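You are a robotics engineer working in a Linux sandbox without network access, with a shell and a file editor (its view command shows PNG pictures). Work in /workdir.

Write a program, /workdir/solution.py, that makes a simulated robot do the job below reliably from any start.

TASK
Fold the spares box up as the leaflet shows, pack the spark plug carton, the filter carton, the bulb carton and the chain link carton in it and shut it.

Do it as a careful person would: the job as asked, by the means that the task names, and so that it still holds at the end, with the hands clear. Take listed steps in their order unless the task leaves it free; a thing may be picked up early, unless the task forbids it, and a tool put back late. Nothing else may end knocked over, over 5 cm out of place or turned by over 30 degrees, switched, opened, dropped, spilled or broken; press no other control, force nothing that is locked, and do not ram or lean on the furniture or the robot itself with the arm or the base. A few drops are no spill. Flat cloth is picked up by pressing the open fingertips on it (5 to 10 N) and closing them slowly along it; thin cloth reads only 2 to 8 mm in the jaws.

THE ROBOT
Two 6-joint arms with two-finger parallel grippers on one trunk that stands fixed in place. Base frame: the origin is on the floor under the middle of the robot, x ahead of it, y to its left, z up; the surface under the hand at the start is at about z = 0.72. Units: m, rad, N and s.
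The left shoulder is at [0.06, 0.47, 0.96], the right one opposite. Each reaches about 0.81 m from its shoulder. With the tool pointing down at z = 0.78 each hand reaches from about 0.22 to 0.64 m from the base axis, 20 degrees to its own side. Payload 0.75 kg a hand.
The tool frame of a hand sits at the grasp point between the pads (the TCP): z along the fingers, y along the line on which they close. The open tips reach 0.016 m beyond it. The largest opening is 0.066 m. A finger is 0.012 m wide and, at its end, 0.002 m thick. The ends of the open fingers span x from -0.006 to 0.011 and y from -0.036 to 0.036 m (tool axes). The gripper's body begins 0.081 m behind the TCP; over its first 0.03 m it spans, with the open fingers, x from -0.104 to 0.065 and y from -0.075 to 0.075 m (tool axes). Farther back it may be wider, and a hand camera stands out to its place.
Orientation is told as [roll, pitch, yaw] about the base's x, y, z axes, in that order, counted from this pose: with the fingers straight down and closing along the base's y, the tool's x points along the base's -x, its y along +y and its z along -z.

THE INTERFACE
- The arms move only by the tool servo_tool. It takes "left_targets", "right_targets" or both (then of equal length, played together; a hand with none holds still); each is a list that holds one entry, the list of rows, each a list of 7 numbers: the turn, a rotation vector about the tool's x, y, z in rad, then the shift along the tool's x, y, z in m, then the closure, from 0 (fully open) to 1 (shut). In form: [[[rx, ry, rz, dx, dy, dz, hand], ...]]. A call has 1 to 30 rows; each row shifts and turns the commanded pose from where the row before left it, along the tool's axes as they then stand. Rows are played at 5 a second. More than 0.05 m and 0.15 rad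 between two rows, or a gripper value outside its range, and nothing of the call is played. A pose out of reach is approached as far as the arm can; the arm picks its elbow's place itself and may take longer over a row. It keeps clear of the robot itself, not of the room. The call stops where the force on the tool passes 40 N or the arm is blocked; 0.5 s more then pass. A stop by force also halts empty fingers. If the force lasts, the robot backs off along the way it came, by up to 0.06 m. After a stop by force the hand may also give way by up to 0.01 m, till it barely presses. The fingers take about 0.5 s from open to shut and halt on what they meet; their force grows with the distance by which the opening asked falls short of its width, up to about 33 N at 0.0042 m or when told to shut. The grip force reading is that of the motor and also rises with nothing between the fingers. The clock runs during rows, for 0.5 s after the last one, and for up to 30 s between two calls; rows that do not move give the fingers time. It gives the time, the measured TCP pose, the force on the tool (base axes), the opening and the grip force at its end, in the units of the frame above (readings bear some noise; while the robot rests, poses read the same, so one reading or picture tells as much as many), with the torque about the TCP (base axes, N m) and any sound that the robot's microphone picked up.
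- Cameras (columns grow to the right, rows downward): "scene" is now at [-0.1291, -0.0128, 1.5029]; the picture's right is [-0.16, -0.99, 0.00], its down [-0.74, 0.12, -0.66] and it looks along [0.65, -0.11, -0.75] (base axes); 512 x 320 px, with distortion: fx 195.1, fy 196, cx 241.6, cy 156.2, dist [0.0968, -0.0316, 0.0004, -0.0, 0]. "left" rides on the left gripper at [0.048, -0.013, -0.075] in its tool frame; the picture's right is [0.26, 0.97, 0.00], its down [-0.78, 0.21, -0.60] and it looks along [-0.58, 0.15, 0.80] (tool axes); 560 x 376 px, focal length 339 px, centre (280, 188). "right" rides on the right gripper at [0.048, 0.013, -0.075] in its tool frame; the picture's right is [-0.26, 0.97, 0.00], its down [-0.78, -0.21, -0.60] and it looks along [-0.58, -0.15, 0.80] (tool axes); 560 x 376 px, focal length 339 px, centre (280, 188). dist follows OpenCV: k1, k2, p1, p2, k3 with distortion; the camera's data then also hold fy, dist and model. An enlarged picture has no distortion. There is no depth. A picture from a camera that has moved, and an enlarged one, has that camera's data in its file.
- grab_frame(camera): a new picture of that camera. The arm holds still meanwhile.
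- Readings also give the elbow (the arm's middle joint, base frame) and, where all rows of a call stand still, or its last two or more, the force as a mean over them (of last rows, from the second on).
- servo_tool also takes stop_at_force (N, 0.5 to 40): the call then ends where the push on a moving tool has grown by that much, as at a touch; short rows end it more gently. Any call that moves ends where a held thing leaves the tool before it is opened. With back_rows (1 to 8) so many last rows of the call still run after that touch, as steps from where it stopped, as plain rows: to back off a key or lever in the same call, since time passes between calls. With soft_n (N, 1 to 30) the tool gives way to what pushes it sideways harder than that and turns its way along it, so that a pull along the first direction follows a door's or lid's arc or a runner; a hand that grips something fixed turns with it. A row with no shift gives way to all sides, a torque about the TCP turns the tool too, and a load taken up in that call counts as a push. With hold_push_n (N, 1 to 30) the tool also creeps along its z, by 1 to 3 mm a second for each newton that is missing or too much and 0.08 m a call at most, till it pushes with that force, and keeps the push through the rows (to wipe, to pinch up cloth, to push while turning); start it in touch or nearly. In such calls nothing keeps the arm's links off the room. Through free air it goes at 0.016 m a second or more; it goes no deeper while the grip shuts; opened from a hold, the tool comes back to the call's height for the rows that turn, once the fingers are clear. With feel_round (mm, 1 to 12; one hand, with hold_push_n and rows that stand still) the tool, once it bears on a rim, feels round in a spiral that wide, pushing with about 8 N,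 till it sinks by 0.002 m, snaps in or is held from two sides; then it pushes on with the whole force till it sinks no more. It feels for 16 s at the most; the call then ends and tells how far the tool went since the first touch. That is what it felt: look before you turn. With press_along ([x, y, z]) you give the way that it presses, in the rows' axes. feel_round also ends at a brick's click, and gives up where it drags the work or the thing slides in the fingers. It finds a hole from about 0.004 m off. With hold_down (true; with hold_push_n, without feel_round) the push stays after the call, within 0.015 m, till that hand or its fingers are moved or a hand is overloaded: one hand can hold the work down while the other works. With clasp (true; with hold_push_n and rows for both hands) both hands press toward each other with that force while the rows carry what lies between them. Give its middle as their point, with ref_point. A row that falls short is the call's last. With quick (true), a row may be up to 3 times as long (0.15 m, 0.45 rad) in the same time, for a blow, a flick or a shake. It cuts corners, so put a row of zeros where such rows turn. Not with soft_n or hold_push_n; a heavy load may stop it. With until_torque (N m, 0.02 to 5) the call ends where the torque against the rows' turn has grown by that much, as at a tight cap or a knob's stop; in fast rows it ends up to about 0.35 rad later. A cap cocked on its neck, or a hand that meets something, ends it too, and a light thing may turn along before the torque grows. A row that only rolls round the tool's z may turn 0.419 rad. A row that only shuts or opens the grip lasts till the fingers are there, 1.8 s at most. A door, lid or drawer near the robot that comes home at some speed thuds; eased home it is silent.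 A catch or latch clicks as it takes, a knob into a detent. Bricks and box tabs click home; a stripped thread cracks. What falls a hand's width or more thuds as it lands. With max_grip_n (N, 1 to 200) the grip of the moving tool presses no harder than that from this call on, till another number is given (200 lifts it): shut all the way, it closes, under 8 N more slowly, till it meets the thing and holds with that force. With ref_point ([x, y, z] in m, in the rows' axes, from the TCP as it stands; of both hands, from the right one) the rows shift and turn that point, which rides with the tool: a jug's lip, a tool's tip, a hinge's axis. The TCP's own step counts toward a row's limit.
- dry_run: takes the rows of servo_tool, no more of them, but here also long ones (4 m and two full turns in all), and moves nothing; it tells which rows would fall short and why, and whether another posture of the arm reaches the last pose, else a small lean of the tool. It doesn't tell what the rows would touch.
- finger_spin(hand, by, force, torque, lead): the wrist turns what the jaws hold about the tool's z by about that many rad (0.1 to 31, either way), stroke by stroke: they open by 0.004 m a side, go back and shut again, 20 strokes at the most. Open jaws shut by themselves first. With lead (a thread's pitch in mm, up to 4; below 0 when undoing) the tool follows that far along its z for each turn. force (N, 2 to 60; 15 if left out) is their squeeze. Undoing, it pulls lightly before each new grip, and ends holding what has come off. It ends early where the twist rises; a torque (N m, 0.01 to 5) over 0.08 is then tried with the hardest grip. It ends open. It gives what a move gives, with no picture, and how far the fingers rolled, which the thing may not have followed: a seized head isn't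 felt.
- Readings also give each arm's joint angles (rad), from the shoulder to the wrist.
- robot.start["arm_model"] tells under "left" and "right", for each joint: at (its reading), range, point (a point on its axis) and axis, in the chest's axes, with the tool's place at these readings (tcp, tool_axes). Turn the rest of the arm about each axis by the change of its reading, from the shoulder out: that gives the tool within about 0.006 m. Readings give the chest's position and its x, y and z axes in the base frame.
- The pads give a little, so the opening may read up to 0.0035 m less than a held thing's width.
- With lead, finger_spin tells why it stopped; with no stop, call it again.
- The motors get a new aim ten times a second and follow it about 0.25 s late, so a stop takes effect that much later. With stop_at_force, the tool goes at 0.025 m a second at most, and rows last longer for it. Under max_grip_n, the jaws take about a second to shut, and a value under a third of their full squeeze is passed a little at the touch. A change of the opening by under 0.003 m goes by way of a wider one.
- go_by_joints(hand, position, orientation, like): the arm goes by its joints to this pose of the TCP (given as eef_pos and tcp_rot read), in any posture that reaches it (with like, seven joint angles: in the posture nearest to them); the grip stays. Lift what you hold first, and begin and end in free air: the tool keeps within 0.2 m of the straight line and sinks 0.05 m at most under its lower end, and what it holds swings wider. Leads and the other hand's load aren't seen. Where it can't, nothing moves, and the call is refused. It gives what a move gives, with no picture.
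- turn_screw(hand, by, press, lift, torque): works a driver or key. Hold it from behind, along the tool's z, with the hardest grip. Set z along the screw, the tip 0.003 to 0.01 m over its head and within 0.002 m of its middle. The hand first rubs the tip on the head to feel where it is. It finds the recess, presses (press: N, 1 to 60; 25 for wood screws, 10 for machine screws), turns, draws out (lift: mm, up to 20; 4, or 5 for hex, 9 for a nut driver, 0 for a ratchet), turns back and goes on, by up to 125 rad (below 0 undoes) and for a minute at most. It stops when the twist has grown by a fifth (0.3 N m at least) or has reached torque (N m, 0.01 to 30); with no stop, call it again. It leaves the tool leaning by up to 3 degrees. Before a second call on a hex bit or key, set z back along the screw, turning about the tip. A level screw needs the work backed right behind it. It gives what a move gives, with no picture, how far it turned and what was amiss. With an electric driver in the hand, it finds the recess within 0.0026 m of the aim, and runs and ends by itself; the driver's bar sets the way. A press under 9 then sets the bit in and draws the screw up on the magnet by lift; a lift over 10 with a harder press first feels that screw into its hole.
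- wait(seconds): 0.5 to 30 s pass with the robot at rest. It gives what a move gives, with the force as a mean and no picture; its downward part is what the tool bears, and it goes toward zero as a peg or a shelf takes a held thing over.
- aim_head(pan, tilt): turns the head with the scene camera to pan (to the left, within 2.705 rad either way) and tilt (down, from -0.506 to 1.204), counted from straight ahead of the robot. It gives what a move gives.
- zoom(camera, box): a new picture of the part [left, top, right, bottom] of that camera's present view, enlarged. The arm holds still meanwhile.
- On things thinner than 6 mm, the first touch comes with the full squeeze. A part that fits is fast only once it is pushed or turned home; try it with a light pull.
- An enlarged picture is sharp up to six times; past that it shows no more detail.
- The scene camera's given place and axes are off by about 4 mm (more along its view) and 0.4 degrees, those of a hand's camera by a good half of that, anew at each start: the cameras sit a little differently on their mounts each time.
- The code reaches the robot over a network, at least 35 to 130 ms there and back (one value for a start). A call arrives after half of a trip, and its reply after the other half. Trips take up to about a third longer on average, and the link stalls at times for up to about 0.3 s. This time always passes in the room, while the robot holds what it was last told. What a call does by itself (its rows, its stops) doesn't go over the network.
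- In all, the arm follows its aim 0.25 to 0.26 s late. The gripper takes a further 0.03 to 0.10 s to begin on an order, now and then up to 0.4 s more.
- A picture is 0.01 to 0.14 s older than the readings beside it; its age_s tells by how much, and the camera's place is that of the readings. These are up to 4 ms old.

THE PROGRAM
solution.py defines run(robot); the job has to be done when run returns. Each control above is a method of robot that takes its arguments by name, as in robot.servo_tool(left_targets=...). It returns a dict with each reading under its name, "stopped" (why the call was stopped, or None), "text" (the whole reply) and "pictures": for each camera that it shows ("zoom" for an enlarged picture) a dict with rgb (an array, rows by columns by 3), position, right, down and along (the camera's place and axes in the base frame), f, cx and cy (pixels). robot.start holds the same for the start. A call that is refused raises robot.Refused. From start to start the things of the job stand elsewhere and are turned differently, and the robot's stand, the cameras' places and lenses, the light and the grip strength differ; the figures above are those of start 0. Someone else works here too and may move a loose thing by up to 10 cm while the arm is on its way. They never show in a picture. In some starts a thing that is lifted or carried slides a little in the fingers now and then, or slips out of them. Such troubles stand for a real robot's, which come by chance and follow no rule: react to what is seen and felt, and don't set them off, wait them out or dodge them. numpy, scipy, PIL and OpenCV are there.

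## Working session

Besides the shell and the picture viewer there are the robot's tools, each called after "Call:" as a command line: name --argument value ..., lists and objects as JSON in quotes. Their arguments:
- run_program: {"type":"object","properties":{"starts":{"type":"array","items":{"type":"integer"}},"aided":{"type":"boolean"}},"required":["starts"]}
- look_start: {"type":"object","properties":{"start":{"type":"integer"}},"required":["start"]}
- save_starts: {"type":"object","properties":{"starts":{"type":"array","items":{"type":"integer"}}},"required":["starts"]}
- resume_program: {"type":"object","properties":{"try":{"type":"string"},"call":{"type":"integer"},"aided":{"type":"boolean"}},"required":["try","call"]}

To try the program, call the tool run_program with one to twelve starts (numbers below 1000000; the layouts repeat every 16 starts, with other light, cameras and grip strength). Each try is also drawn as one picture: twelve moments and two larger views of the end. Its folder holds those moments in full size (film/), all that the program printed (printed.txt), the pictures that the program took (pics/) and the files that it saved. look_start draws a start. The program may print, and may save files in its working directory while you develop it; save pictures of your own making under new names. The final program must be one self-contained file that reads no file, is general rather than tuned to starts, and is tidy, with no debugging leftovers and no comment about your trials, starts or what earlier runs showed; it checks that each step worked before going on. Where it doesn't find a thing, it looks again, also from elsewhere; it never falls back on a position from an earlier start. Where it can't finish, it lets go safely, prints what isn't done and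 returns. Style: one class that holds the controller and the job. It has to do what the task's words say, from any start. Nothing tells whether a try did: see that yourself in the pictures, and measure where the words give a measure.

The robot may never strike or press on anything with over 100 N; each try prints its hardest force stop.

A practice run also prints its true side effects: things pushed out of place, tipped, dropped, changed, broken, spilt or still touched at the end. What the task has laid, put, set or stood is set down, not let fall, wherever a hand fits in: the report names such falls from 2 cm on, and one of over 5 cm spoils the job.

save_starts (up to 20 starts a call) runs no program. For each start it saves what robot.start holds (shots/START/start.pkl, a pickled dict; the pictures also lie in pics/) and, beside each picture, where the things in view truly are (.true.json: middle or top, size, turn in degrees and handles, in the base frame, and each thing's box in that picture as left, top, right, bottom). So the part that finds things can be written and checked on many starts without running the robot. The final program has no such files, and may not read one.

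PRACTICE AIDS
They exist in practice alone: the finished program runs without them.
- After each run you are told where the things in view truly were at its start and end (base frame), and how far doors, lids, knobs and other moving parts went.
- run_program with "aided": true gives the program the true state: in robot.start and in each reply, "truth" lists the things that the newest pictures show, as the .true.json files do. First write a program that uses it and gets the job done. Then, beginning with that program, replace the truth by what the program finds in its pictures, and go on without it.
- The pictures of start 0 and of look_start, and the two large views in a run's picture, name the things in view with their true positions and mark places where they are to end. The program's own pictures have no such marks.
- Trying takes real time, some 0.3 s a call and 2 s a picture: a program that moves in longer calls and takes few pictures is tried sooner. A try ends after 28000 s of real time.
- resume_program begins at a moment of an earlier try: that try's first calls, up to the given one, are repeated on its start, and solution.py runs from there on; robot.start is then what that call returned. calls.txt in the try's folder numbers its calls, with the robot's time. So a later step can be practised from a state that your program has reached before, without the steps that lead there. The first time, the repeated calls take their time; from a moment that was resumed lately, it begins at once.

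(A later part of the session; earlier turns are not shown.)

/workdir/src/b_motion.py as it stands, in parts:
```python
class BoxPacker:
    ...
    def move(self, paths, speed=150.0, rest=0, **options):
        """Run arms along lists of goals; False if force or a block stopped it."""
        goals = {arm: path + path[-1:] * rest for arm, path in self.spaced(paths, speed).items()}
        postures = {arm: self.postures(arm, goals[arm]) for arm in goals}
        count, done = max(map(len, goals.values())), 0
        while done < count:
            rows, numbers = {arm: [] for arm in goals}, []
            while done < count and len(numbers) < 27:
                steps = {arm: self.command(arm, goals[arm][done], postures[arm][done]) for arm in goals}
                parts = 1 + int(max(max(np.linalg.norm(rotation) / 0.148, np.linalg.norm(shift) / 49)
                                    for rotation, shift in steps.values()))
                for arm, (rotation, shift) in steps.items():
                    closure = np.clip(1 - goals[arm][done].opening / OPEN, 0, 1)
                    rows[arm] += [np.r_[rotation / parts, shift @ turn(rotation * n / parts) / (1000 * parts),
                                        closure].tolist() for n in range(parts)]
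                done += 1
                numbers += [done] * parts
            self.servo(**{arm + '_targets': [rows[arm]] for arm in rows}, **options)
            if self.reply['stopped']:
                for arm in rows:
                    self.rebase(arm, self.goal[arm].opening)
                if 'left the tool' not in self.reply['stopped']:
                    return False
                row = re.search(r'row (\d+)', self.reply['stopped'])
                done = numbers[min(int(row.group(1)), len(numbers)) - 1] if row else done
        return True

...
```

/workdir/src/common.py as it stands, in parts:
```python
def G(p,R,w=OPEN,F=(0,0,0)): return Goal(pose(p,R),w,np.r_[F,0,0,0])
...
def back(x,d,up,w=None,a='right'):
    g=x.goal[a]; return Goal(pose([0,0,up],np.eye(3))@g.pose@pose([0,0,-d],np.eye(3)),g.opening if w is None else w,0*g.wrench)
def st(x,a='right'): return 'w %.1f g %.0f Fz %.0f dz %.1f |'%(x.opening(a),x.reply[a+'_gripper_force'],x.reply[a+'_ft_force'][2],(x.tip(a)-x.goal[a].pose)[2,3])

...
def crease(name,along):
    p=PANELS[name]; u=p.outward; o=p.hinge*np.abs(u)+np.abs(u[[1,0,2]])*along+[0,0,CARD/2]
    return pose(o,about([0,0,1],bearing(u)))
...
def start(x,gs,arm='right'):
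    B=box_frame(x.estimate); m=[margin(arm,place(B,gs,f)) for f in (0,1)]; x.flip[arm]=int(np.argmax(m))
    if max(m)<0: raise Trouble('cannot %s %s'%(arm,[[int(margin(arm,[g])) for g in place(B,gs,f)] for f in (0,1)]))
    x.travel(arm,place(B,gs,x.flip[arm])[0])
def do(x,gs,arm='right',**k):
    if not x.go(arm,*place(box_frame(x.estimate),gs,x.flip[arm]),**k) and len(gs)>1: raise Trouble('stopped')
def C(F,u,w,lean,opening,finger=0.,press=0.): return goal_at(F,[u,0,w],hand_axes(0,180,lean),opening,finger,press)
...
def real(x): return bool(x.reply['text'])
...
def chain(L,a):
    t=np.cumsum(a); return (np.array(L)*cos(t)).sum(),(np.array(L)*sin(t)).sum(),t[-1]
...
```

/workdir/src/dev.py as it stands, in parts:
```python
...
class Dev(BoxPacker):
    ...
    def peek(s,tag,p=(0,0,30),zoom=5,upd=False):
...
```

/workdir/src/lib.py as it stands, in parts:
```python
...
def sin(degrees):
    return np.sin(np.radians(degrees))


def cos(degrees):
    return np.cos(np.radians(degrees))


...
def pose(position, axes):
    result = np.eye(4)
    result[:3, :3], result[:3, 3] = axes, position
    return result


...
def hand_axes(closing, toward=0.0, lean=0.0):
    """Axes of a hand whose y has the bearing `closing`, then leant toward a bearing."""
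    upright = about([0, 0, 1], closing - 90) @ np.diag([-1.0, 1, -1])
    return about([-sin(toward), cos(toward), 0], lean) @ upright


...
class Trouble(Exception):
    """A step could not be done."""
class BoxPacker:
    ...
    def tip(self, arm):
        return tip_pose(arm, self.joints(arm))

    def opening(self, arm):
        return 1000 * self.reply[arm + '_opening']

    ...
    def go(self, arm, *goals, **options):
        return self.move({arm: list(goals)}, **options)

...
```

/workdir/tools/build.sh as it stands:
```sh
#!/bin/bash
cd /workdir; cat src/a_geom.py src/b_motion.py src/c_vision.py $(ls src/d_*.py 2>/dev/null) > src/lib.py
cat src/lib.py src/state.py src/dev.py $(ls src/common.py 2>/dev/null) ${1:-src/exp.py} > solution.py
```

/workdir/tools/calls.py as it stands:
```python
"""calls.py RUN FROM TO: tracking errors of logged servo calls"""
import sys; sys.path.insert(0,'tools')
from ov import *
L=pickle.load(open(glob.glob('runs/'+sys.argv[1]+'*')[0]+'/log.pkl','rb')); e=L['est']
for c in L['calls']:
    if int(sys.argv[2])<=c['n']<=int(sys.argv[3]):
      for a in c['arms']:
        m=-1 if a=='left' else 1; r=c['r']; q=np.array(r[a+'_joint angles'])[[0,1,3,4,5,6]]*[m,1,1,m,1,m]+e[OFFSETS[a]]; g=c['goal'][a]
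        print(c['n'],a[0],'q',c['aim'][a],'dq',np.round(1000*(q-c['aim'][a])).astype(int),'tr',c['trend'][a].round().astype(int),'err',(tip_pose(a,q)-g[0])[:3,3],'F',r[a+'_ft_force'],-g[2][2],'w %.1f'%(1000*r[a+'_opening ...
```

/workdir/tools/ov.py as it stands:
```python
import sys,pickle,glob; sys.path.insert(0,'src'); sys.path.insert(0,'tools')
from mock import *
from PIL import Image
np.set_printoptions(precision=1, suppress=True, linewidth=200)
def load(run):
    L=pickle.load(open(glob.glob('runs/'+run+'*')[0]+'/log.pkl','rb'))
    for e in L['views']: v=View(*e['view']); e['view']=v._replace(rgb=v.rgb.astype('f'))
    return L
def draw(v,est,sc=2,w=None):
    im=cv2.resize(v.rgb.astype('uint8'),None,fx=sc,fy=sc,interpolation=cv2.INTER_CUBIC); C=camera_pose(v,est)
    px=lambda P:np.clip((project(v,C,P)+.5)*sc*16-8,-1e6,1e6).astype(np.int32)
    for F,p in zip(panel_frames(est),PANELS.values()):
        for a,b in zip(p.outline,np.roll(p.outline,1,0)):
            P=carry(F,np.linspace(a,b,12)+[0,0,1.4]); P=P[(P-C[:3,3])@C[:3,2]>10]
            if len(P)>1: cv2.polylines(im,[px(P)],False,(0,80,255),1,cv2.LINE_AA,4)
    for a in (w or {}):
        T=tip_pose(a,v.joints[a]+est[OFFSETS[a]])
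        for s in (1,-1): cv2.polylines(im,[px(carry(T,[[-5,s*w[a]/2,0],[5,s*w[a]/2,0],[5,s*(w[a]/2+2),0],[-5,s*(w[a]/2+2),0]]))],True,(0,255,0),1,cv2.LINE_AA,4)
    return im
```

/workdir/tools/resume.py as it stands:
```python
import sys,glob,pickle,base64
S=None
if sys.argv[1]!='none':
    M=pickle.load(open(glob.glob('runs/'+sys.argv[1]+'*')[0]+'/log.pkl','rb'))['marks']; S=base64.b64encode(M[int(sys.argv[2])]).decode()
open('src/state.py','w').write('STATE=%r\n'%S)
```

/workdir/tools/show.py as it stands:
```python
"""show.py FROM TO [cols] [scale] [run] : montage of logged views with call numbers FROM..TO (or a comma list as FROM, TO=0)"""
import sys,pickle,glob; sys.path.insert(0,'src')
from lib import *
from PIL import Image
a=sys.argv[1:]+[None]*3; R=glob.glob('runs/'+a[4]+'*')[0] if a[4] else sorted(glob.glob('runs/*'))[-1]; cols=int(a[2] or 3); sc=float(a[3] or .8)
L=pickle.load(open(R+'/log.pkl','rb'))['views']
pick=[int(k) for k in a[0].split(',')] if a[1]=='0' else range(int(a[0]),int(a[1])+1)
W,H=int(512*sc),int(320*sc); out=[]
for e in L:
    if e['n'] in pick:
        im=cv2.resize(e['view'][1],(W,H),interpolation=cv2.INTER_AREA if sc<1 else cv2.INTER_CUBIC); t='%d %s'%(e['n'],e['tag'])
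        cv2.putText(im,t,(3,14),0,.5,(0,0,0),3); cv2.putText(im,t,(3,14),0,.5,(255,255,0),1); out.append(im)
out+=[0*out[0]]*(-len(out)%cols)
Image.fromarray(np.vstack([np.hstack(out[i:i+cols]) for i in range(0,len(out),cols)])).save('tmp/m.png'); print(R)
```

Call:
resume_program --try "027_start15" --call 73 --aided true

```text
start 15: the program ran to its end; ended at 437 s after 74 calls; force stops 0; side effects: kit box front is still touched; kit box inner is still touched; picture: runs/045_start15/film.png
truly, at the start (base frame, m): spares box middle [0.487, -0.185, 0.721], turned 144.0 degrees; spark plug carton middle [0.494, 0.061, 0.731], turned -153.0 degrees; spares box inside top [0.486, -0.187, 0.723], turned 144.0 degrees; filter carton middle [0.563, 0.143, 0.731], turned 45.0 degrees; bulb carton middle [0.716, 0.28, 0.73], turned 124.0 degrees; chain link carton middle [0.64, 0.278, 0.729], turned 122.0 degrees; spares box right side middle [0.398, -0.12, 0.721], turned to 0.0 degrees (shut 90.0, open 0.0); spares box right back ear middle [0.342, -0.197, 0.721], turned to 0.0 degrees (shut 90.0, open 0.0); spares box right front ear middle [0.456, -0.042, 0.721], turned to -0.0 degrees (shut 90.0, open 0.0); spares box right lid wing middle [0.294, -0.279, 0.721], turned to 0.0 degrees (shut 90.0, open 0.0); spares box back wall middle [0.43, -0.263, 0.721], turned to -0.0 degrees (shut 90.0, open 0.0); spares box front wall middle [0.544, -0.108, 0.721], turned to -0.0 degrees (shut 90.0, open 0.0); spares box wall top middle [0.56, -0.086, 0.721], turned to -0.0 degrees (shut 90.0, open 0.0); spares box lid middle [0.376, -0.335, 0.721], turned to -0.0 degrees (shut 90.0, open 0.0); spares box inner wall middle [0.576, -0.065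, 0.721], turned to -0.0 degrees (shut 90.0, open 0.0); spares box left side middle [0.576, -0.251, 0.721], turned to 0.0 degrees (shut 90.0, open 0.0)
truly, at the end (base frame, m): spares box middle [0.412, -0.265, 0.786], turned -156.0 degrees; spark plug carton middle [0.494, 0.061, 0.731], turned -153.0 degrees; spares box inside top [0.412, -0.267, 0.787], turned -156.0 degrees; filter carton middle [0.563, 0.143, 0.731], turned 45.0 degrees; bulb carton middle [0.716, 0.28, 0.73], turned 124.0 degrees; chain link carton middle [0.64, 0.278, 0.729], turned 122.0 degrees; spares box wall top middle [0.385, -0.219, 0.857], turned to 38.0 degrees (shut 90.0, open 0.0); spares box inner wall middle [0.392, -0.231, 0.838], turned to 99.2 degrees (shut 90.0, open 0.0); spares box front wall middle [0.383, -0.21, 0.832], turned to 86.3 degrees (shut 90.0, open 0.0); spares box right front ear middle [0.332, -0.238, 0.827], turned to 89.2 degrees (shut 90.0, open 0.0); spares box left side middle [0.493, -0.237, 0.816], turned to 87.0 degrees (shut 90.0, open 0.0); spares box right side middle [0.333, -0.308, 0.802], turned to 87.0 degrees (shut 90.0, open 0.0); spares box left back ear middle [0.497, -0.308, 0.793], turned to 87.0 degrees (shut 90.0, open 0.0); spares box right back ear middle [0.386, -0.358, 0.783], turned to 84.1 degrees (shut 90.0, open 0.0); spares box back wall middle [0.45, -0.347, 0.756], turned to 0.9 degrees (shut 90.0, open 0.0); spares box lid middle [0.487, -0.425, 0.729], turned to 0.1 degrees (shut 90.0, open 0.0)
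truly, parts that move: spares box right side turns from 90 (shut) to 0 (open) degrees: 0 at the start, 0 to 87.7 on the way, 87 at the end; spares box right back ear turns from 90 (shut) to 0 (open) degrees: 0 at the start, -1.2 to 142.7 on the way, 84.1 at the end; spares box right front ear turns from 90 (shut) to 0 (open) degrees: -0 at the start, -1.2 to 140 on the way, 89.2 at the end; spares box right lid wing turns from 90 (shut) to 0 (open) degrees: 0 at the start, 0 to 0.2 on the way, 0.2 at the end; spares box back wall turns from 90 (shut) to 0 (open) degrees: -0 at the start, -1.3 to 0.9 on the way, 0.9 at the end; spares box front wall turns from 90 (shut) to 0 (open) degrees: -0 at the start, -0 to 90.9 on the way, 86.3 at the end; spares box wall top turns from 90 (shut) to 0 (open) degrees: -0 at the start, -0 to 59.5 on the way, 38 at the end; spares box lid turns from 90 (shut) to 0 (open) degrees: -0 at the start, -0.3 to 0.2 on the way, 0.1 at the end
fe=-1 rs=81
# 82 sweep w 49.0 g 2 Fz 22 dz 1.1 | moved [ 0.5 -3.1  1. ] tilt 0 lfe=85 ls=84 rbe=-1 rfe=-1 rs=81
# 84 sweep w 33.6 g 0 Fz 11 dz 1.2 | moved [ 0.2 -5.1  1. ] tilt 0 lfe=111 ls=83 rbe=-1 rfe=-1 rs=81
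# 86 sweep w 19.4 g 0 Fz 9 dz 1.2 | moved [ 1.  -6.2  1. ] tilt 0 lfe=129 ls=82 rbe=-1 rfe=-1 rs=81
# 88 pinched w 3.6 g 0 Fz 11 dz 0.8 | moved [-0.8 -4.9  2. ] tilt 0 lfe=148 ls=80 rbe=-1 rfe=-1 rs=81
# 90 ear done moved [-5.9 -5.1 -1. ] tilt 0 lfe=88 ls=79 rbe=-1 rfe=-1 rs=81
# 95 pinched w 6.5 g 24 Fz 18 dz 1.1 | moved [ 1.3 -5.2 -2. ] tilt 0 lfe=88 ls=79 rbe=-1 rfe=140 rs=75
# 97 ear done moved [ 6.9 -1.  -1. ] tilt 0 lfe=88 ls=79 rbe=-1 rfe=83 rs=71
# 102 pinched w 4.6 g 2 Fz 21 dz 1.5 | moved [3.2 1.6 3. ] tilt 0 lfe=87 ls=79 rbe=143 rfe=83 rs=78
# 104 ear done moved [5.2 1.4 1. ] tilt 0 lfe=87 ls=79 rbe=85 rfe=82 rs=77
# 109 pinched w 4.3 g 0 Fz 19 dz 1.5 | moved [-0.3  5.1 -1. ] tilt 0 lbe=148 lfe=87 ls=81 rbe=85 rfe=82 rs=77
# 111 ear done moved [-5.8  1.8  0. ] tilt 0 lbe=88 lfe=87 ls=80 rbe=84 rfe=82 rs=77
# 117 moved w 1.9 g 33 Fz 5 dz -0.1 | moved [ 0.5  3.2 -0.1] tilt 0 lbe=88 lfe=87 ls=82 rbe=84 rfe=82 rs=77
# 123 half w 1.9 g 32 Fz 4 dz -1.1 |w 2.4 g 33 Fz 2 dz -2.7 | moved [ -3.  -14.2  -3. ] tilt 30 bw=-1 fw=19 lbe=88 lfe=87 ls=82 rbe=94 rfe=82 rs=75
# 125 pitched w 2.2 g 33 Fz 7 dz -0.5 | moved [ -4.4 -72.4  -4. ] tilt 86 bw=-1 fw=86 iw=1 lbe=88 rbe=94 rfe=88 rs=73 wt=1
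# 128 pitch done moved [-6.1  7.8 -4. ] tilt 0 fw=48 lbe=88 lfe=87 ls=82 rbe=85 rfe=82 rs=77
# 133 roll w 1.9 g 33 Fz 7 dz 0.6 | moved [0.7 4.1 0. ] tilt 0 fw=88 iw=45 lbe=88 lfe=89 ls=82 rbe=85 rfe=90 rs=77 wt=23
# 135 push w 17.8 g 0 Fz 6 dz 0.7 | moved [1.4 8.1 0. ] tilt 0 fw=91 iw=68 lbe=88 lfe=93 ls=82 rbe=85 rfe=94 rs=79 wt=23
# 137 swap w 56.2 g 0 Fz 0 dz 0.0 | moved [ 2.3 17.6  1. ] tilt 0 fw=84 iw=78 lbe=87 lfe=88 ls=82 rbe=84 rfe=88 rs=80 wt=21
# 139 down w 36.2 g 0 Fz 8 dz 1.4 | moved [1.8 9.  1. ] tilt 0 fw=91 iw=104 lbe=87 lfe=92 ls=83 rbe=84 rfe=92 rs=83 wt=21
# 141 pinch w 27.4 g 27 Fz 17 dz 11.9 | moved [-4.7  4.3  0. ] tilt 0 fw=89 iw=114 lbe=87 lfe=90 ls=85 rbe=84 rfe=90 rs=85 wt=32
# 143 pinch2 w 8.2 g 33 Fz 10 dz 8.9 | moved [-4.3  5.2  0. ] tilt 0 fw=91 iw=124 lbe=87 lfe=90 ls=87 rbe=84 rfe=90 rs=87 wt=55
# 145 click w 8.9 g 33 Fz 5 dz 10.1 | moved [-3.9  6.1  0. ] tilt 0 fw=90 iw=120 lbe=87 lfe=90 ls=88 rbe=84 rfe=90 rs=88 wt=60
# 147 front done moved [ -0.4 -10.8   0. ] tilt 19 bw=1 fw=86 iw=99 lbe=87 lfe=89 ls=87 rbe=84 rfe=89 rs=87 wt=38
```

```bash
cd /workdir
grep -h '^#' runs/030*/printed.txt runs/033*/printed.txt runs/034*/printed.txt | cut -c1-150; python3 tools/show.py 125 147 3 .85
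```

```text
# 130 front at moved [0.8 3.5 0. ] tilt 0 lbe=84 lfe=73 ls=82 rbe=78 rfe=76 rs=67
# 132 front grip w 2.2 g 33 Fz -4 dz -1.3 | moved [-0.7 -0.7 -1. ] tilt 0 fw=32 iw=1 lbe=84 lfe=73 ls=82 rbe=78 rfe=76 rs=67
# 136 front up w 1.9 g 34 Fz 4 dz 1.3 | moved [ 0.9 -4.9 -1. ] tilt 0 fw=91 iw=1 lbe=84 lfe=93 ls=75 rbe=78 rfe=92 rs=67
# 138 front released moved [-0.5 -2.   1. ] tilt 0 fw=51 iw=1 lbe=84 lfe=76 ls=75 rbe=78 rfe=77 rs=67
# 144 roll w 1.9 g 33 Fz 7 dz -1.5 | moved [ 0.8  2.1 -1. ] tilt 0 fw=84 iw=17 lbe=84 lfe=96 ls=78 rbe=78 rfe=102 rs=74 wt=55
# 146 push w 18.7 g 0 Fz 8 dz -1.3 | moved [ 0.8  3.5 -1. ] tilt 0 fw=91 iw=21 lbe=84 lfe=102 ls=85 rbe=78 rfe=106 rs=85 wt=66
# 148 swap w 56.4 g 0 Fz -0 dz -1.1 | moved [-0.9 15.6 -1. ] tilt 0 fw=82 iw=16 lbe=84 lfe=89 ls=87 rbe=78 rfe=89 rs=87 wt=80
# 150 down w 36.5 g 0 Fz 5 dz -2.9 | moved [-1.2  7.1 -1. ] tilt 0 fw=88 iw=33 lbe=84 lfe=90 ls=90 rbe=78 rfe=90 rs=90 wt=96
# 152 pinch w 18.2 g 29 Fz 26 dz 6.4 | moved [0.9 6.3 0. ] tilt 0 fw=89 iw=64 lbe=84 lfe=90 ls=90 rbe=78 rfe=90 rs=90 wt=96
# 154 front done moved [ -3.3 -14.    0. ] tilt 15 bw=2 fw=84 iw=45 lbe=84 lfe=89 ls=89 rbe=78 rfe=89 rs=89 wt=78
# 152 deep w 28.3 g 2 Fz 4 dz -0.7 | moved [-0.7  0.7  0. ] tilt 0 fw=88 iw=61 lbe=84 lfe=90 ls=90 rbe=78 rfe=90 rs=90 wt=93
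# 154 close w 8.2 g 29 Fz 5 dz -0.6 | moved [-1.2  5.7  0. ] tilt 0 fw=90 iw=108 lbe=84 lfe=90 ls=88 rbe=78 rfe=90 rs=88 wt=72
# 156 out w 8.2 g 31 Fz 2 dz -2.2 | moved [-2.7  4.3  0. ] tilt 7 bw=-1 fw=90 iw=108 lbe=84 lfe=90 ls=88 rbe=78 rfe=90 rs=88 wt=72
# 158 open w 22.1 g 0 Fz -4 dz -1.8 | moved [-1.4  1.5 -1. ] tilt 0 fw=90 iw=106 lbe=84 lfe=90 ls=88 rbe=78 rfe=90 rs=88 wt=73
# 160 close w 8.9 g 33 Fz 0 dz -1.1 | moved [-1.3  4.3 -1. ] tilt 0 fw=90 iw=107 lbe=84 lfe=90 ls=89 rbe=78 rfe=90 rs=89 wt=73
# 162 out w 8.2 g 33 Fz 2 dz -2.2 | moved [-2.7  4.3  0. ] tilt 5 bw=-1 fw=90 iw=112 lbe=84 lfe=90 ls=89 rbe=78 rfe=90 rs=88 wt=68
# 164 open w 24.5 g 1 Fz 0 dz -2.1 | moved [-2.3 -4.9 -1. ] tilt 0 fw=88 iw=93 lbe=84 lfe=90 ls=88 rbe=78 rfe=90 rs=88 wt=68
# 156 in w 9.1 g 33 Fz 2 dz 0.6 | moved [ 0.1  2.8 -1. ] tilt 0 fw=90 iw=101 lbe=84 lfe=90 ls=89 rbe=78 rfe=90 rs=89 wt=80
# 158 open w 29.8 g 0 Fz -5 dz -2.4 | moved [-2.   3.6  0. ] tilt 0 fw=90 iw=100 lbe=84 lfe=90 ls=89 rbe=78 rfe=90 rs=89 wt=79
# 160 press w 0.0 g 23 Fz 21 dz -0.8 | moved [0. 0. 0.] tilt 0 fw=90 iw=97 lbe=84 lfe=90 ls=89 rbe=78 rfe=90 rs=89 wt=82
# 162 up w 0.0 g 23 Fz -4 dz -2.0 | moved [-1.4  0.   0. ] tilt 0 fw=89 iw=96 lbe=84 lfe=90 ls=89 rbe=78 rfe=90 rs=89 wt=83
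# 167 pitched w 8.4 g 33 Fz 3 dz -2.4 |w 8.4 g 33 Fz -2 dz -0.9 | moved [ 1.7  9.8 -1. ] tilt 25 bw=17 fw=90 iw=97 lbe=84 lfe=90 ls=89 l=8 rbe=78 rs=8
# 170 pitch done moved [-0.7 -0.7  0. ] tilt 0 bw=4 fw=90 iw=98 lbe=84 lfe=90 ls=89 rbe=78 rfe=90 rs=89 wt=81
runs/045_start15
```

View /workdir/tmp/m.png

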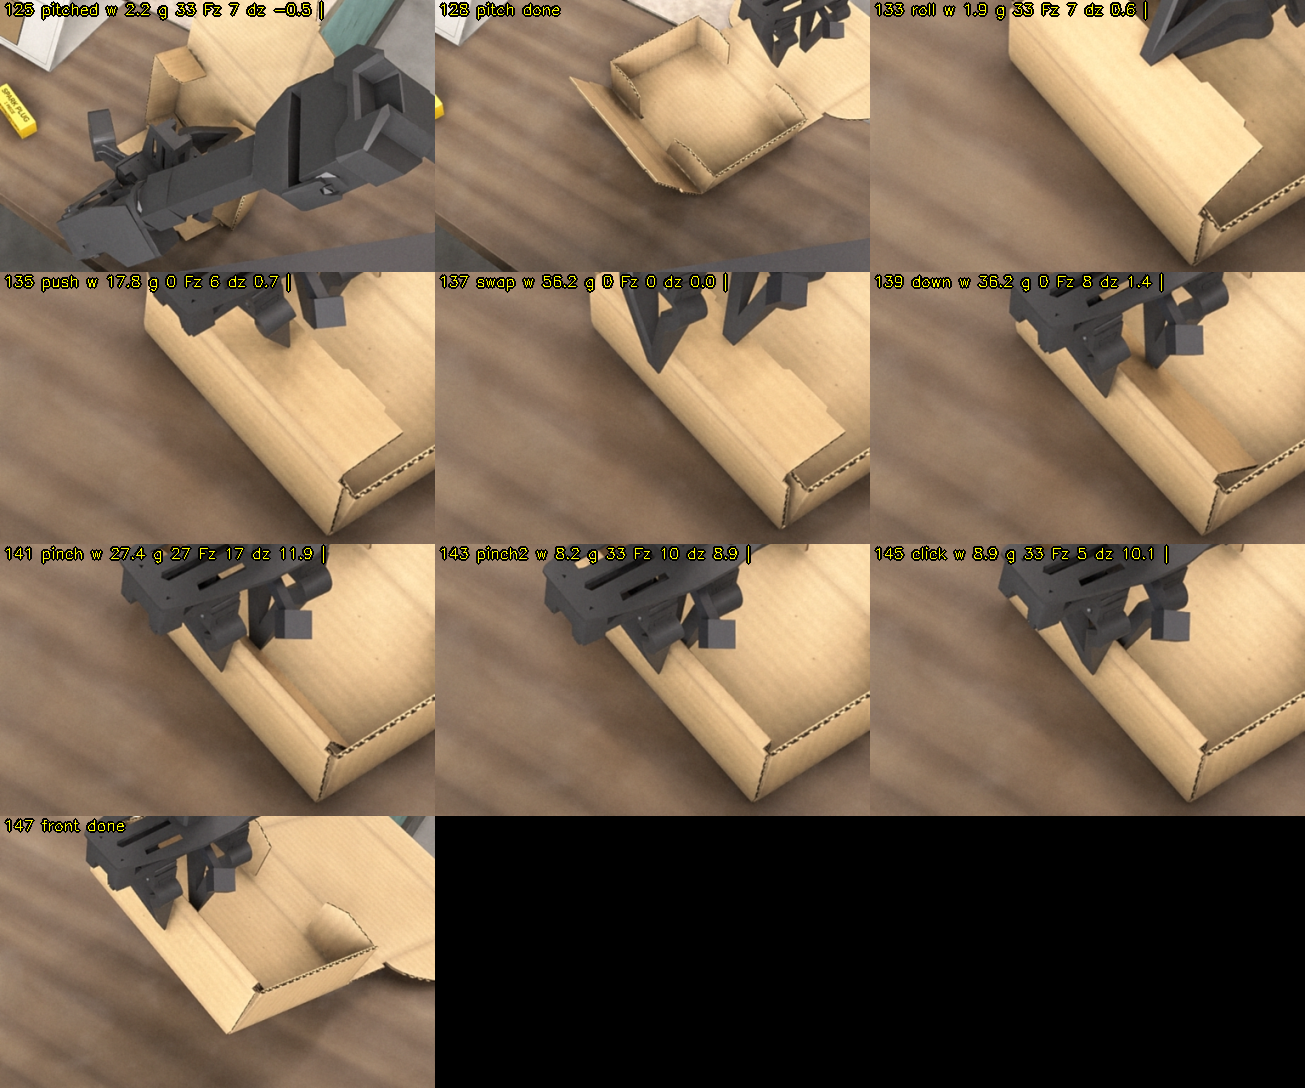

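```bash
cd /workdir; cat >> src/common.py <<'E'
def front_roll(x,a0,P=14,r=20):
    F=crease('front',0)
    def H(a,w,dr=0,up=0,P=0): u,z,t=chain([48,6.9,r+dr],a); return C(F,u,z+up,t-90,w,0,P)
    def Tp(a,r,l,w,f,P=4,du=0): u,z,t=chain([48,6.9,r],a); return C(F,u+1.4*sin(t)+du,z-1.4*cos(t),l,w,f*w/2,P)
    come=[H((a0,0,0),44,42,30),H((a0,0,0),44,34),H((a0,0,0),44)]; shut=[H((a0,0,0),0)]
    roll=[H(a,0,0,0,p) for a,p in (((70,5,5),3),((87,12,12),4),((89,16,15),P),((90,28,20),P),((90,46,20),P))]
    push=[Tp((90,48,20),r,66,10,1,6),Tp((90,52,20),r,56,30,1,6,-1),Tp((90,58,20),r,41,38,1,6,-2),Tp((90,68,20),r,15,38,1,6,-3),Tp((90,74,20),r,-8,34,1,6,-3)]
    swap=[Tp((90,74,20),r,-8,14,1,6,-3),Tp((90,74,20),r,4,14,1,6,-3),Tp((90,76,20),r+14,16,14,-1,4,-4),Tp((90,76,20),r+14,16,56,-1,4,-5)]
    down=[Tp((89,84,20),r+14,8,56,-1,4,-6),Tp((89,92,24),r+14,0,50,-1,4,-6),Tp((89,95,33),r+14,0,38,-1,4,-6)]
    O=lambda w,z: C(F,-3,z,0,w,w/2)
    pinch=[O(28,25),O(28,11)]; pinch2=[C(F,-11,12,0,0)]*4; click=[C(F,-9,11,0,0),C(F,-9,10,8,0,0,5)]
    off=[C(F,-10,14,0,20),C(F,-24,16,0,66),C(F,-24,110,0,66)]
    if x is None: return come+roll+push+swap+down+pinch+click+off
    start(x,come+roll+push+swap+down+pinch+off); do(x,come,speed=100); do(x,shut,rest=3); a=st(x)
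    if real(x) and not 1<x.opening('right')<8: x.peek(a); raise Trouble('grip')
    for n,g in (('roll',roll),('push',push),('swap',swap),('down',down),('pinch',pinch),('pinch2',pinch2),('click',click)):
        do(x,g,speed=55,rest=1); x.peek(n+' '+st(x),F[:3,3]+[0,0,30],7)
    do(x,off); x.peek('front done',upd=True)
E
cat > src/exp.py <<'E'
def experiment(x):
    front_roll(x,48)
    x.loud=True
    for p in ([560,-130],[560,-330]):
        x.go('right',G([*p,900],hand_axes(110),0)); x.go('right',G([*p,745],hand_axes(110),0)) if p[1]>-200 else x.go('right',G([620,-330,900],hand_axes(110),0),G([620,-330,745],hand_axes(110),0))
        g=x.goal['right']; x.go('right',G(g.pose[:3,3]-[0,0,32],g.pose[:3,:3],0),speed=30,rest=2); print(x.tip('right')[:3,3]); x.go('right',back(x,0,170))
E
python3 tools/resume.py 045 128; bash tools/build.sh; python3 tools/mock.py 15 | tail -5
```

```text
<run_path>.Trouble: the right arm cannot reach [ 560. -130.  900.]

t 24.1 []
left [-0.24, -0.23, 1.98, -0.0, 1.4, -0.24] [-0.24, -0.23, 1.98, -0.0, 1.4, -0.24]
right [0.15, 0.24, 1.22, -0.62, 0.69, -1.06] [1.11, 0.84, 2.03, 1.08, 1.63, 0.82]
```

Call:
resume_program --try "045_start15" --call 128 --aided true

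```text
start 15: the program crashed; ended at 435 s after 19 calls; force stops 0; side effects: none; picture: runs/046_start15/film.png
truly, at the start (base frame, m): spares box middle [0.487, -0.185, 0.721], turned 144.0 degrees; spark plug carton middle [0.494, 0.061, 0.731], turned -153.0 degrees; spares box inside top [0.486, -0.187, 0.723], turned 144.0 degrees; filter carton middle [0.563, 0.143, 0.731], turned 45.0 degrees; bulb carton middle [0.716, 0.28, 0.73], turned 124.0 degrees; chain link carton middle [0.64, 0.278, 0.729], turned 122.0 degrees; spares box right side middle [0.398, -0.12, 0.721], turned to 0.0 degrees (shut 90.0, open 0.0); spares box right back ear middle [0.342, -0.197, 0.721], turned to 0.0 degrees (shut 90.0, open 0.0); spares box right front ear middle [0.456, -0.042, 0.721], turned to -0.0 degrees (shut 90.0, open 0.0); spares box right lid wing middle [0.294, -0.279, 0.721], turned to 0.0 degrees (shut 90.0, open 0.0); spares box back wall middle [0.43, -0.263, 0.721], turned to -0.0 degrees (shut 90.0, open 0.0); spares box front wall middle [0.544, -0.108, 0.721], turned to -0.0 degrees (shut 90.0, open 0.0); spares box wall top middle [0.56, -0.086, 0.721], turned to -0.0 degrees (shut 90.0, open 0.0); spares box lid middle [0.376, -0.335, 0.721], turned to -0.0 degrees (shut 90.0, open 0.0); spares box inner wall middle [0.576, -0.065, 0.721], turned to -0.0 degrees (shut 90.0, open 0.0); spares box left side middle [0.576, -0.251, 0.721], turned to 0.0 degrees (shut 90.0, open 0.0)
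truly, at the end (base frame, m): spares box middle [0.424, -0.293, 0.722], turned -157.0 degrees; spark plug carton middle [0.494, 0.061, 0.731], turned -153.0 degrees; spares box inside top [0.425, -0.294, 0.723], turned -157.0 degrees; filter carton middle [0.563, 0.143, 0.731], turned 45.0 degrees; bulb carton middle [0.716, 0.28, 0.73], turned 124.0 degrees; chain link carton middle [0.64, 0.278, 0.729], turned 122.0 degrees; spares box inner wall middle [0.393, -0.219, 0.78], turned to 39.5 degrees (shut 90.0, open 0.0); spares box wall top middle [0.385, -0.2, 0.763], turned to 53.0 degrees (shut 90.0, open 0.0); spares box front wall middle [0.39, -0.213, 0.741], turned to 51.8 degrees (shut 90.0, open 0.0); spares box right front ear middle [0.34, -0.251, 0.749], turned to 83.1 degrees (shut 90.0, open 0.0); spares box left side middle [0.507, -0.257, 0.745], turned to 82.3 degrees (shut 90.0, open 0.0); spares box right side middle [0.341, -0.328, 0.745], turned to 81.8 degrees (shut 90.0, open 0.0); spares box left back ear middle [0.509, -0.332, 0.749], turned to 87.0 degrees (shut 90.0, open 0.0); spares box right back ear middle [0.394, -0.383, 0.749], turned to 84.1 degrees (shut 90.0, open 0.0); spares box back wall middle [0.462, -0.381, 0.722], turned to 0.0 degrees (shut 90.0, open 0.0); spares box lid middle [0.497, -0.464, 0.721], turned to -0.1 degrees (shut 90.0, open 0.0)
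truly, parts that move: spares box right side turns from 90 (shut) to 0 (open) degrees: 0 at the start, 0 to 90 on the way, 81.8 at the end; spares box right back ear turns from 90 (shut) to 0 (open) degrees: 0 at the start, -1.2 to 142.7 on the way, 84.1 at the end; spares box right front ear turns from 90 (shut) to 0 (open) degrees: -0 at the start, -1.2 to 140 on the way, 83.1 at the end; spares box right lid wing turns from 90 (shut) to 0 (open) degrees: 0 at the start, 0 to 0.2 on the way, 0.2 at the end; spares box back wall turns from 90 (shut) to 0 (open) degrees: -0 at the start, -1.3 to 1.1 on the way, 0 at the end; spares box front wall turns from 90 (shut) to 0 (open) degrees: -0 at the start, -0 to 90.8 on the way, 51.8 at the end; spares box wall top turns from 90 (shut) to 0 (open) degrees: -0 at the start, -0 to 97.4 on the way, 53 at the end; spares box lid turns from 90 (shut) to 0 (open) degrees: -0 at the start, -0.3 to 0.2 on the way, -0.1 at the end
# 133 roll w 1.9 g 33 Fz 16 dz -2.3 | moved [0.7 4.1 1. ] tilt 0 fw=88 iw=10 lbe=88 lfe=95 ls=82 rbe=85 rfe=99 rs=81 wt=58
# 135 push w 33.6 g 0 Fz 7 dz 1.4 | moved [-0.3  6.7  1. ] tilt 0 fw=91 iw=10 lbe=88 lfe=98 ls=87 rbe=85 rfe=98 rs=87 wt=78
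# 137 swap w 55.9 g 1 Fz -1 dz -0.6 | moved [ 0.3 13.   1. ] tilt 0 fw=85 iw=10 lbe=87 lfe=90 ls=89 rbe=84 rfe=89 rs=89 wt=90
# 139 down w 38.2 g 0 Fz 6 dz 1.4 | moved [1.5 5.9 1. ] tilt 0 fw=89 iw=27 lbe=87 lfe=90 ls=90 rbe=84 rfe=90 rs=90 wt=97
   STOP stopped in row 4 (right hand): the held thing left the tool; the commanded pose is now the measured one
# 141 pinch w 31.2 g 2 Fz -1 dz 0.0 | moved [1.5 5.9 0. ] tilt 0 fw=88 iw=46 lbe=87 lfe=90 ls=90 rbe=84 rfe=90 rs=90 wt=96
# 143 pinch2 w 18.2 g 31 Fz 3 dz 8.1 | moved [ 2.2 10.   0. ] tilt 0 fw=89 iw=69 lbe=87 lfe=90 ls=90 rbe=84 rfe=90 rs=90 wt=92
# 145 click w 19.0 g 33 Fz 4 dz 14.0 | moved [-0.6  3.6  0. ] tilt 1 bw=1 fw=90 iw=76 lbe=87 lfe=91 ls=89 rbe=84 rfe=91 rs=89 wt=86
# 147 front done moved [-0.  19.7 -1. ] tilt 0 fw=52 iw=40 lbe=87 lfe=88 ls=82 rbe=84 rfe=83 rs=82 wt=53
Traceback (most recent call last):
  File "solution.py", line 641, in run
    try: experiment(x)
         ~~~~~~~~~~^^^
  File "solution.py", line 903, in experiment
    x.go('right',G([*p,900],hand_axes(110),0)); x.go('right',G([*p,745],hand_axes(110),0)) if p[1]>-200 else x.go('right',G([620,-330,900],hand_axes(110),0),G([620,-330,745],hand_axes(110),0))
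    ~~~~^^^^^^^^^^^^^^^^^^^^^^^^^^^^^^^^^^^^^^
  File "solution.py", line 417, in go
    return self.move({arm: list(goals)}, **options)
           ~~~~~~~~~^^^^^^^^^^^^^^^^^^^^^^^^^^^^^^^
  File "solution.py", line 612, in move
    ok=super().move(paths,**k)
  File "solution.py", line 389, in move
    postures = {arm: self.postures(arm, goals[arm]) for arm in goals}
                     ~~~~~~~~~~~~~^^^^^^^^^^^^^^^^^
  File "solution.py", line 372, in postures
    raise Trouble(f'the {arm} arm cannot reach {np.round(goal.pose[:3, 3])}')
<run_path>.Trouble: the right arm cannot reach [ 560. -130.  900.]
```

```bash
cd /workdir; python3 - <<'E'
s=open('src/common.py').read()
s=s.replace("pinch=[O(28,25),O(28,11)]; pinch2=[C(F,-11,12,0,0)]*4; click=[C(F,-9,11,0,0),C(F,-9,10,8,0,0,5)]","pinch=[O(34.5,26),O(31,24),O(27.5,22),O(27.5,4)]; pinch2=[C(F,-11,6,0,0)]*4; click=[C(F,-9,5,0,0),C(F,-9,4,8,0,0,5)]")
open('src/common.py','w').write(s)
s=open('src/b_motion.py').read()
s=s.replace("done = numbers[min(int(row.group(1)), len(numbers)) - 1] if row else done","done = numbers[min(int(row.group(1)) if row else 99, len(numbers)) - 1] - 1")
open('src/b_motion.py','w').write(s)
E
cat > src/exp.py <<'E'
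def experiment(x):
    front_roll(x,48)
    for p in ([560,-170],[640,-300]):
        R=hand_axes(110,200,15); x.go('right',G([*p,860],R,0),G([*p,740],R,0))
        x.go('right',G([*p,713],R,0),speed=30,rest=2); print(x.tip('right')[:3,3],st(x)); x.go('right',back(x,0,140))
E
bash tools/build.sh; python3 tools/mock.py 15 | tail -5
```

```text
t 36.3 []
left [-0.24, -0.23, 1.98, -0.0, 1.4, -0.24] [-0.24, -0.23, 1.98, -0.0, 1.4, -0.24]
right [0.15, 0.24, 0.95, -0.62, 0.67, -1.06] [1.11, 1.01, 2.03, 1.08, 1.63, 0.82]
```

Call:
resume_program --try "045_start15" --call 128 --aided true

```text
start 15: the program ran to its end; ended at 448 s after 26 calls; force stops 0; side effects: none; picture: runs/047_start15/film.png
truly, at the start (base frame, m): spares box middle [0.487, -0.185, 0.721], turned 144.0 degrees; spark plug carton middle [0.494, 0.061, 0.731], turned -153.0 degrees; spares box inside top [0.486, -0.187, 0.723], turned 144.0 degrees; filter carton middle [0.563, 0.143, 0.731], turned 45.0 degrees; bulb carton middle [0.716, 0.28, 0.73], turned 124.0 degrees; chain link carton middle [0.64, 0.278, 0.729], turned 122.0 degrees; spares box right side middle [0.398, -0.12, 0.721], turned to 0.0 degrees (shut 90.0, open 0.0); spares box right back ear middle [0.342, -0.197, 0.721], turned to 0.0 degrees (shut 90.0, open 0.0); spares box right front ear middle [0.456, -0.042, 0.721], turned to -0.0 degrees (shut 90.0, open 0.0); spares box right lid wing middle [0.294, -0.279, 0.721], turned to 0.0 degrees (shut 90.0, open 0.0); spares box back wall middle [0.43, -0.263, 0.721], turned to -0.0 degrees (shut 90.0, open 0.0); spares box front wall middle [0.544, -0.108, 0.721], turned to -0.0 degrees (shut 90.0, open 0.0); spares box wall top middle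 [0.56, -0.086, 0.721], turned to -0.0 degrees (shut 90.0, open 0.0); spares box lid middle [0.376, -0.335, 0.721], turned to -0.0 degrees (shut 90.0, open 0.0); spares box inner wall middle [0.576, -0.065, 0.721], turned to -0.0 degrees (shut 90.0, open 0.0); spares box left side middle [0.576, -0.251, 0.721], turned to 0.0 degrees (shut 90.0, open 0.0)
truly, at the end (base frame, m): spares box middle [0.422, -0.293, 0.721], turned -158.0 degrees; spark plug carton middle [0.494, 0.061, 0.731], turned -153.0 degrees; spares box inside top [0.423, -0.295, 0.723], turned -158.0 degrees; filter carton middle [0.563, 0.143, 0.731], turned 45.0 degrees; bulb carton middle [0.716, 0.28, 0.73], turned 124.0 degrees; chain link carton middle [0.64, 0.278, 0.729], turned 122.0 degrees; spares box left back ear middle [0.507, -0.334, 0.749], turned to 86.8 degrees (shut 90.0, open 0.0); spares box left side middle [0.505, -0.259, 0.745], turned to 82.3 degrees (shut 90.0, open 0.0); spares box left lid wing middle [0.587, -0.43, 0.721], turned to 0.3 degrees (shut 90.0, open 0.0); spares box left front ear middle [0.452, -0.206, 0.749], turned to 87.6 degrees (shut 90.0, open 0.0); spares box back wall middle [0.458, -0.382, 0.722], turned to 0.0 degrees (shut 90.0, open 0.0); spares box lid middle [0.493, -0.465, 0.721], turned to -0.2 degrees (shut 90.0, open 0.0); spares box inner wall middle [0.392, -0.222, 0.773], turned to 55.9 degrees (shut 90.0, open 0.0); spares box right back ear middle [0.39, -0.383, 0.749], turned to 84.0 degrees (shut 90.0, open 0.0); spares box wall top middle [0.384, -0.2, 0.763], turned to 53.6 degrees (shut 90.0, open 0.0); spares box front wall middle [0.389, -0.213, 0.74], turned to 51.6 degrees (shut 90.0, open 0.0)
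truly, parts that move: spares box right side turns from 90 (shut) to 0 (open) degrees: 0 at the start, 0 to 90 on the way, 81.9 at the end; spares box right back ear turns from 90 (shut) to 0 (open) degrees: 0 at the start, 0 to 85 on the way, 84 at the end; spares box right front ear turns from 90 (shut) to 0 (open) degrees: -0 at the start, -0 to 97.7 on the way, 82.8 at the end; spares box right lid wing turns from 90 (shut) to 0 (open) degrees: 0 at the start, 0 to 0.2 on the way, 0.2 at the end; spares box back wall turns from 90 (shut) to 0 (open) degrees: -0 at the start, -0 to 0.8 on the way, 0 at the end; spares box front wall turns from 90 (shut) to 0 (open) degrees: -0 at the start, -0 to 90.8 on the way, 51.6 at the end; spares box wall top turns from 90 (shut) to 0 (open) degrees: -0 at the start, -0 to 97.6 on the way, 53.6 at the end; spares box lid turns from 90 (shut) to 0 (open) degrees: -0 at the start, -0.2 to -0 on the way, -0.2 at the end
# 133 roll w 1.9 g 33 Fz 15 dz -2.3 | moved [-1.1  4.9  1. ] tilt 0 fw=86 iw=10 lbe=88 lfe=92 ls=83 rbe=85 rfe=96 rs=81 wt=62
# 135 push w 33.4 g 0 Fz 7 dz 1.7 | moved [-1.2  7.1  1. ] tilt 0 fw=91 iw=10 lbe=88 lfe=98 ls=87 rbe=85 rfe=98 rs=87 wt=77
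# 137 swap w 55.9 g 0 Fz -1 dz -0.3 | moved [ 0.7 13.9  1. ] tilt 0 fw=84 iw=10 lbe=87 lfe=89 ls=89 rbe=84 rfe=89 rs=89 wt=91
# 139 down w 38.2 g 0 Fz 6 dz 1.4 | moved [1.  7.2 1. ] tilt 0 fw=89 iw=29 lbe=87 lfe=90 ls=90 rbe=84 rfe=90 rs=90 wt=97
   STOP stopped in row 4 (right hand): the held thing left the tool; the commanded pose is now the measured one
# 142 pinch w 27.8 g 2 Fz 7 dz 13.5 | moved [0.6 6.3 0. ] tilt 0 fw=89 iw=52 lbe=87 lfe=90 ls=90 rbe=84 rfe=90 rs=90 wt=98
# 144 pinch2 w 15.6 g 32 Fz 3 dz 13.1 | moved [-0.8  8.  -1. ] tilt 1 bw=1 fw=89 iw=88 lbe=87 lfe=90 ls=88 rbe=84 rfe=90 rs=88 wt=79
# 146 click w 9.4 g 33 Fz 2 dz 14.1 | moved [-2.9  5.7  0. ] tilt 0 fw=90 iw=111 lbe=87 lfe=90 ls=88 rbe=84 rfe=90 rs=88 wt=69
# 148 front done moved [ 1.8 18.9 -2. ] tilt 0 fw=52 iw=56 lbe=87 lfe=88 ls=82 rbe=84 rfe=83 rs=82 wt=54
[ 565.4 -166.4  728.1] w 0.0 g 26 Fz 3 dz 15.1 |
[ 647.1 -299.6  728.8] w 0.0 g 26 Fz 3 dz 15.8 |
```

```bash
cd /workdir; python3 tools/calls.py 047 138 154; python3 - <<'E'
import sys; sys.path.insert(0,'tools')
from ov import *
L=pickle.load(open(glob.glob('runs/047*')[0]+'/log.pkl','rb'))
for c in L['calls']:
    if 138<=c['n']<=141: print(c['n'],c['r']['t'],1000*np.array(c['r']['right_eef_pos']),c['sent']['right'][:3,3],c['goal']['right'][0][:3,3])
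    if c['n']==140: print(c['r']['text']); print(c['r'].keys())
E
grep -n -E '^ *(138|140|141)\b' runs/047*/calls.txt | cut -c1-900; head -c 1200 tmp/dry.txt
```

```text
138 r q [0.6 0.6 1.8 0.  0.8 0.2] dq [ 0 -1 -5 -2  2 -9] tr [-1  1  1 -1 -1 -1] err [1.5 0.8 1.4] F [0.2, 0.1, 5.5] 4.0 w 38.2
140 r q [0.6 0.6 1.8 0.  0.7 0.2] dq [ -7 -49  -3   1  43 -12] tr [ 1  1 -1 -1 -1  1] err [ 3.9 -0.5 21. ] F [4.0, 2.7, -0.6] -0.0 w 28.1
141 r q [0.6 0.6 1.8 0.  0.7 0.2] dq [ -3 -31  -3  -4  10  -3] tr [ 1  1  0 -1 -1  1] err [ 5.9  2.2 13.5] F [-2.7, -2.6, 6.6] -0.0 w 27.8
143 r q [0.7 0.6 1.8 0.  0.7 0.2] dq [ -8 -27  -9  -9  16  -1] tr [ 1  0 -1 -1  1  1] err [ 8.1  0.1 13.1] F [-2.4, -3.1, 2.9] -0.0 w 15.6
145 r q [ 0.6  0.6  1.8  0.2  0.7 -0. ] dq [  2 -31  -6  -7   4  -4] tr [-1 -1  1  1 -1 -1] err [ 7.1  4.6 14.1] F [3.5, 3.2, 2.0] 5.0 w 9.4
147 r q [0.6 0.4 1.8 0.  1.  0.2] dq [  0 -22  -1  -4   4 -11] tr [-1 -1 -1 -1  1 -1] err [2.3 0.8 9.5] F [-0.8, -0.4, -3.7] -0.0 w 66.0
149 r q [ 0.6  0.9  1.2 -0.1  0.8  0.3] dq [  1 -20 -15  -5  20   4] tr [-1  1  1 -1 -1  1] err [ 5.   2.6 15.7] F [-0.7, 0.6, 2.2] -0.0 w 0.0
150 r q [ 0.6  1.   1.2 -0.1  0.7  0.3] dq [  1 -21 -11  -1  12  -1] tr [-1  1 -1 -1 -1  1] err [ 5.4  3.6 15.1] F [-7.8, -5.1, 3.3] -0.0 w 0.0
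151 r q [ 0.6  0.7  1.1 -0.1  1.   0.2] dq [  0 -12  -9  -2   3  -2] tr [-1 -1 -1  1  1 -1] err [2.9 1.2 9.9] F [0.7, -0.2, -2.8] -0.0 w 0.0
152 r q [ 0.3  1.   1.1  0.   0.9 -0.1] dq [ -6 -23  -9   5   9  -2] tr [-1  1  1  1 -1 -1] err [ 6.5 -0.8 16.6] F [1.8, 1.0, 1.6] -0.0 w 0.0
153 r q [ 0.3  1.   1.   0.   0.8 -0.1] dq [ -6 -18 -18  11  18 -13] tr [-1  1 -1  1 -1 -1] err [ 7.1  0.4 15.8] F [-9.9, -2.9, 2.9] -0.0 w 0.0
154 r q [ 0.3  0.8  1.   0.   1.1 -0.1] dq [ -5 -15  -6   5   5  -5] tr [-1 -1 -1 -1  1  1] err [ 2.5 -1.1 11.1] F [0.6, 0.2, -4.1] -0.0 w 0.0
138 427.7 [ 401.  -226.2  767.1] [ 401.7 -227.   767. ] [ 394.6 -225.8  749.6]
140 429.0 [ 400.4 -223.9  761.5] [ 403.1 -217.2  746.9] [ 392.9 -221.9  725.4]
t: 429.0
left_eef_pos: [0.3304, 0.4004, 1.0111]
left_tcp_rot: [0.002, 0.017, 0.002]
left_ft_force: [0.1, -0.3, 1.4]
left_moment: [0.02, 0.03, -0.01]
left_opening: 0.066
left_gripper_force: 0.1
left_joint angles: [0.25, -0.236, 0.0, 1.99, 0.002, 1.405, 0.251]
left_elbow: [0.0481, 0.473, 1.266]
right_eef_pos: [0.4004, -0.2239, 0.7615]
right_tcp_rot: [-0.023, -0.012, 0.499]
right_ft_force: [4.0, 2.7, -0.6]
right_moment: [0.05, -0.06, -0.04]
right_opening: 0.0281
right_gripper_force: 2.3
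right_joint angles: [0.637, 0.572, 0.0, 1.813, -0.037, 0.745, 0.164]
right_elbow: [0.231, -0.3432, 1.1801]
right joints allow a turn about the tool's z of: [2.793, -3.142]
chest position: [0.0001, 0.0001, 0.9601]
chest axes: [[1.0, 0.0, 0.0], [0.0, 1.0, 0.0], [0.0, 0.0, 1.0]]
head pan, tilt: [-0.162, 0.785]
stopped in row 4 (right hand): the held thing left the tool; the commanded pose is now the measured one
dict_keys(['stopped', 'text', 't', 'left_eef_pos', 'left_tcp_rot', 'left_ft_force', 'left_moment', 'left_opening', 'left_gripper_force', 'left_joint angles', 'left_elbow', 'right_eef_pos', 'right_tcp_rot', 'right_ft_force', 'right_moment', 'right_opening', 'right_gripper_force', 'right_joint angles', 'right_elbow', "right joints allow a turn about the tool's z of", 'chest position', 'chest axes', 'head pan, tilt', 'stopped in row 4 (right hand)'])
141 430.2 [ 402.6 -221.   754.3] [ 400.1 -219.4  745.1] [ 392.9 -221.9  725.4]
138:138 427.7 s servo_tool
140:140 429.0 s servo_tool
141:141 430.2 s servo_tool
(-100, 0, 0, 725, None)
(-100, 0, 0, 760, None)
(-100, 0, 0, 800, None)
(-100, 0, 0, 830, None)
(-100, 45, 0, 725, None)
(-100, 45, 0, 760, None)
(-100, 45, 0, 800, None)
(-100, 45, 0, 830, None)
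(-100, 90, 0, 725, None)
(-100, 90, 0, 760, None)
(-100, 90, 0, 800, None)
(-100, 90, 0, 830, None)
(-100, 135, 0, 725, None)
(-100, 135, 0, 760, None)
(-100, 135, 0, 800, None)
(-100, 135, 0, 830, None)
(-100, -45, 0, 725, None)
(-100, -45, 0, 760, None)
(-100, -45, 0, 800, None)
(-100, -45, 0, 830, None)
(-100, -90, 0, 725, None)
(-100, -90, 0, 760, None)
(-100, -90, 0, 800, None)
(-100, -90, 0, 830, None)
(-100, 0, 25, 725, None)
(-100, 0, 25, 760, None)
(-100, 0, 25, 800, None)
(-100, 0, 25, 830, None)
(-100, 90, 25, 725, None)
(-100, 90, 25, 760, None)
(-100, 90, 25, 800, None)
(-100, 90, 25, 830, None)
(-100, 0, -25, 725, None)
(-100, 0, -25, 760, None)
(-100, 0, -25, 800, None)
(-100, 0, -25, 830, None)
(-280, 0, 0, 725, None)
(-280, 0, 0, 760, None)
(-280, 0, 0, 800, None)
(-280, 0, 0, 830, None)
(-280, 0, 25, 725, None)
(-280, 0, 25, 760, None)
(-280, 0, 25, 800, None)
(-280, 0, 25, 830, None)
(-280, 0, -25, 725, None)
(-280, 0, -25, 760, None)
(-280, 0, -25, 800, None)
(-280, 0, 
```

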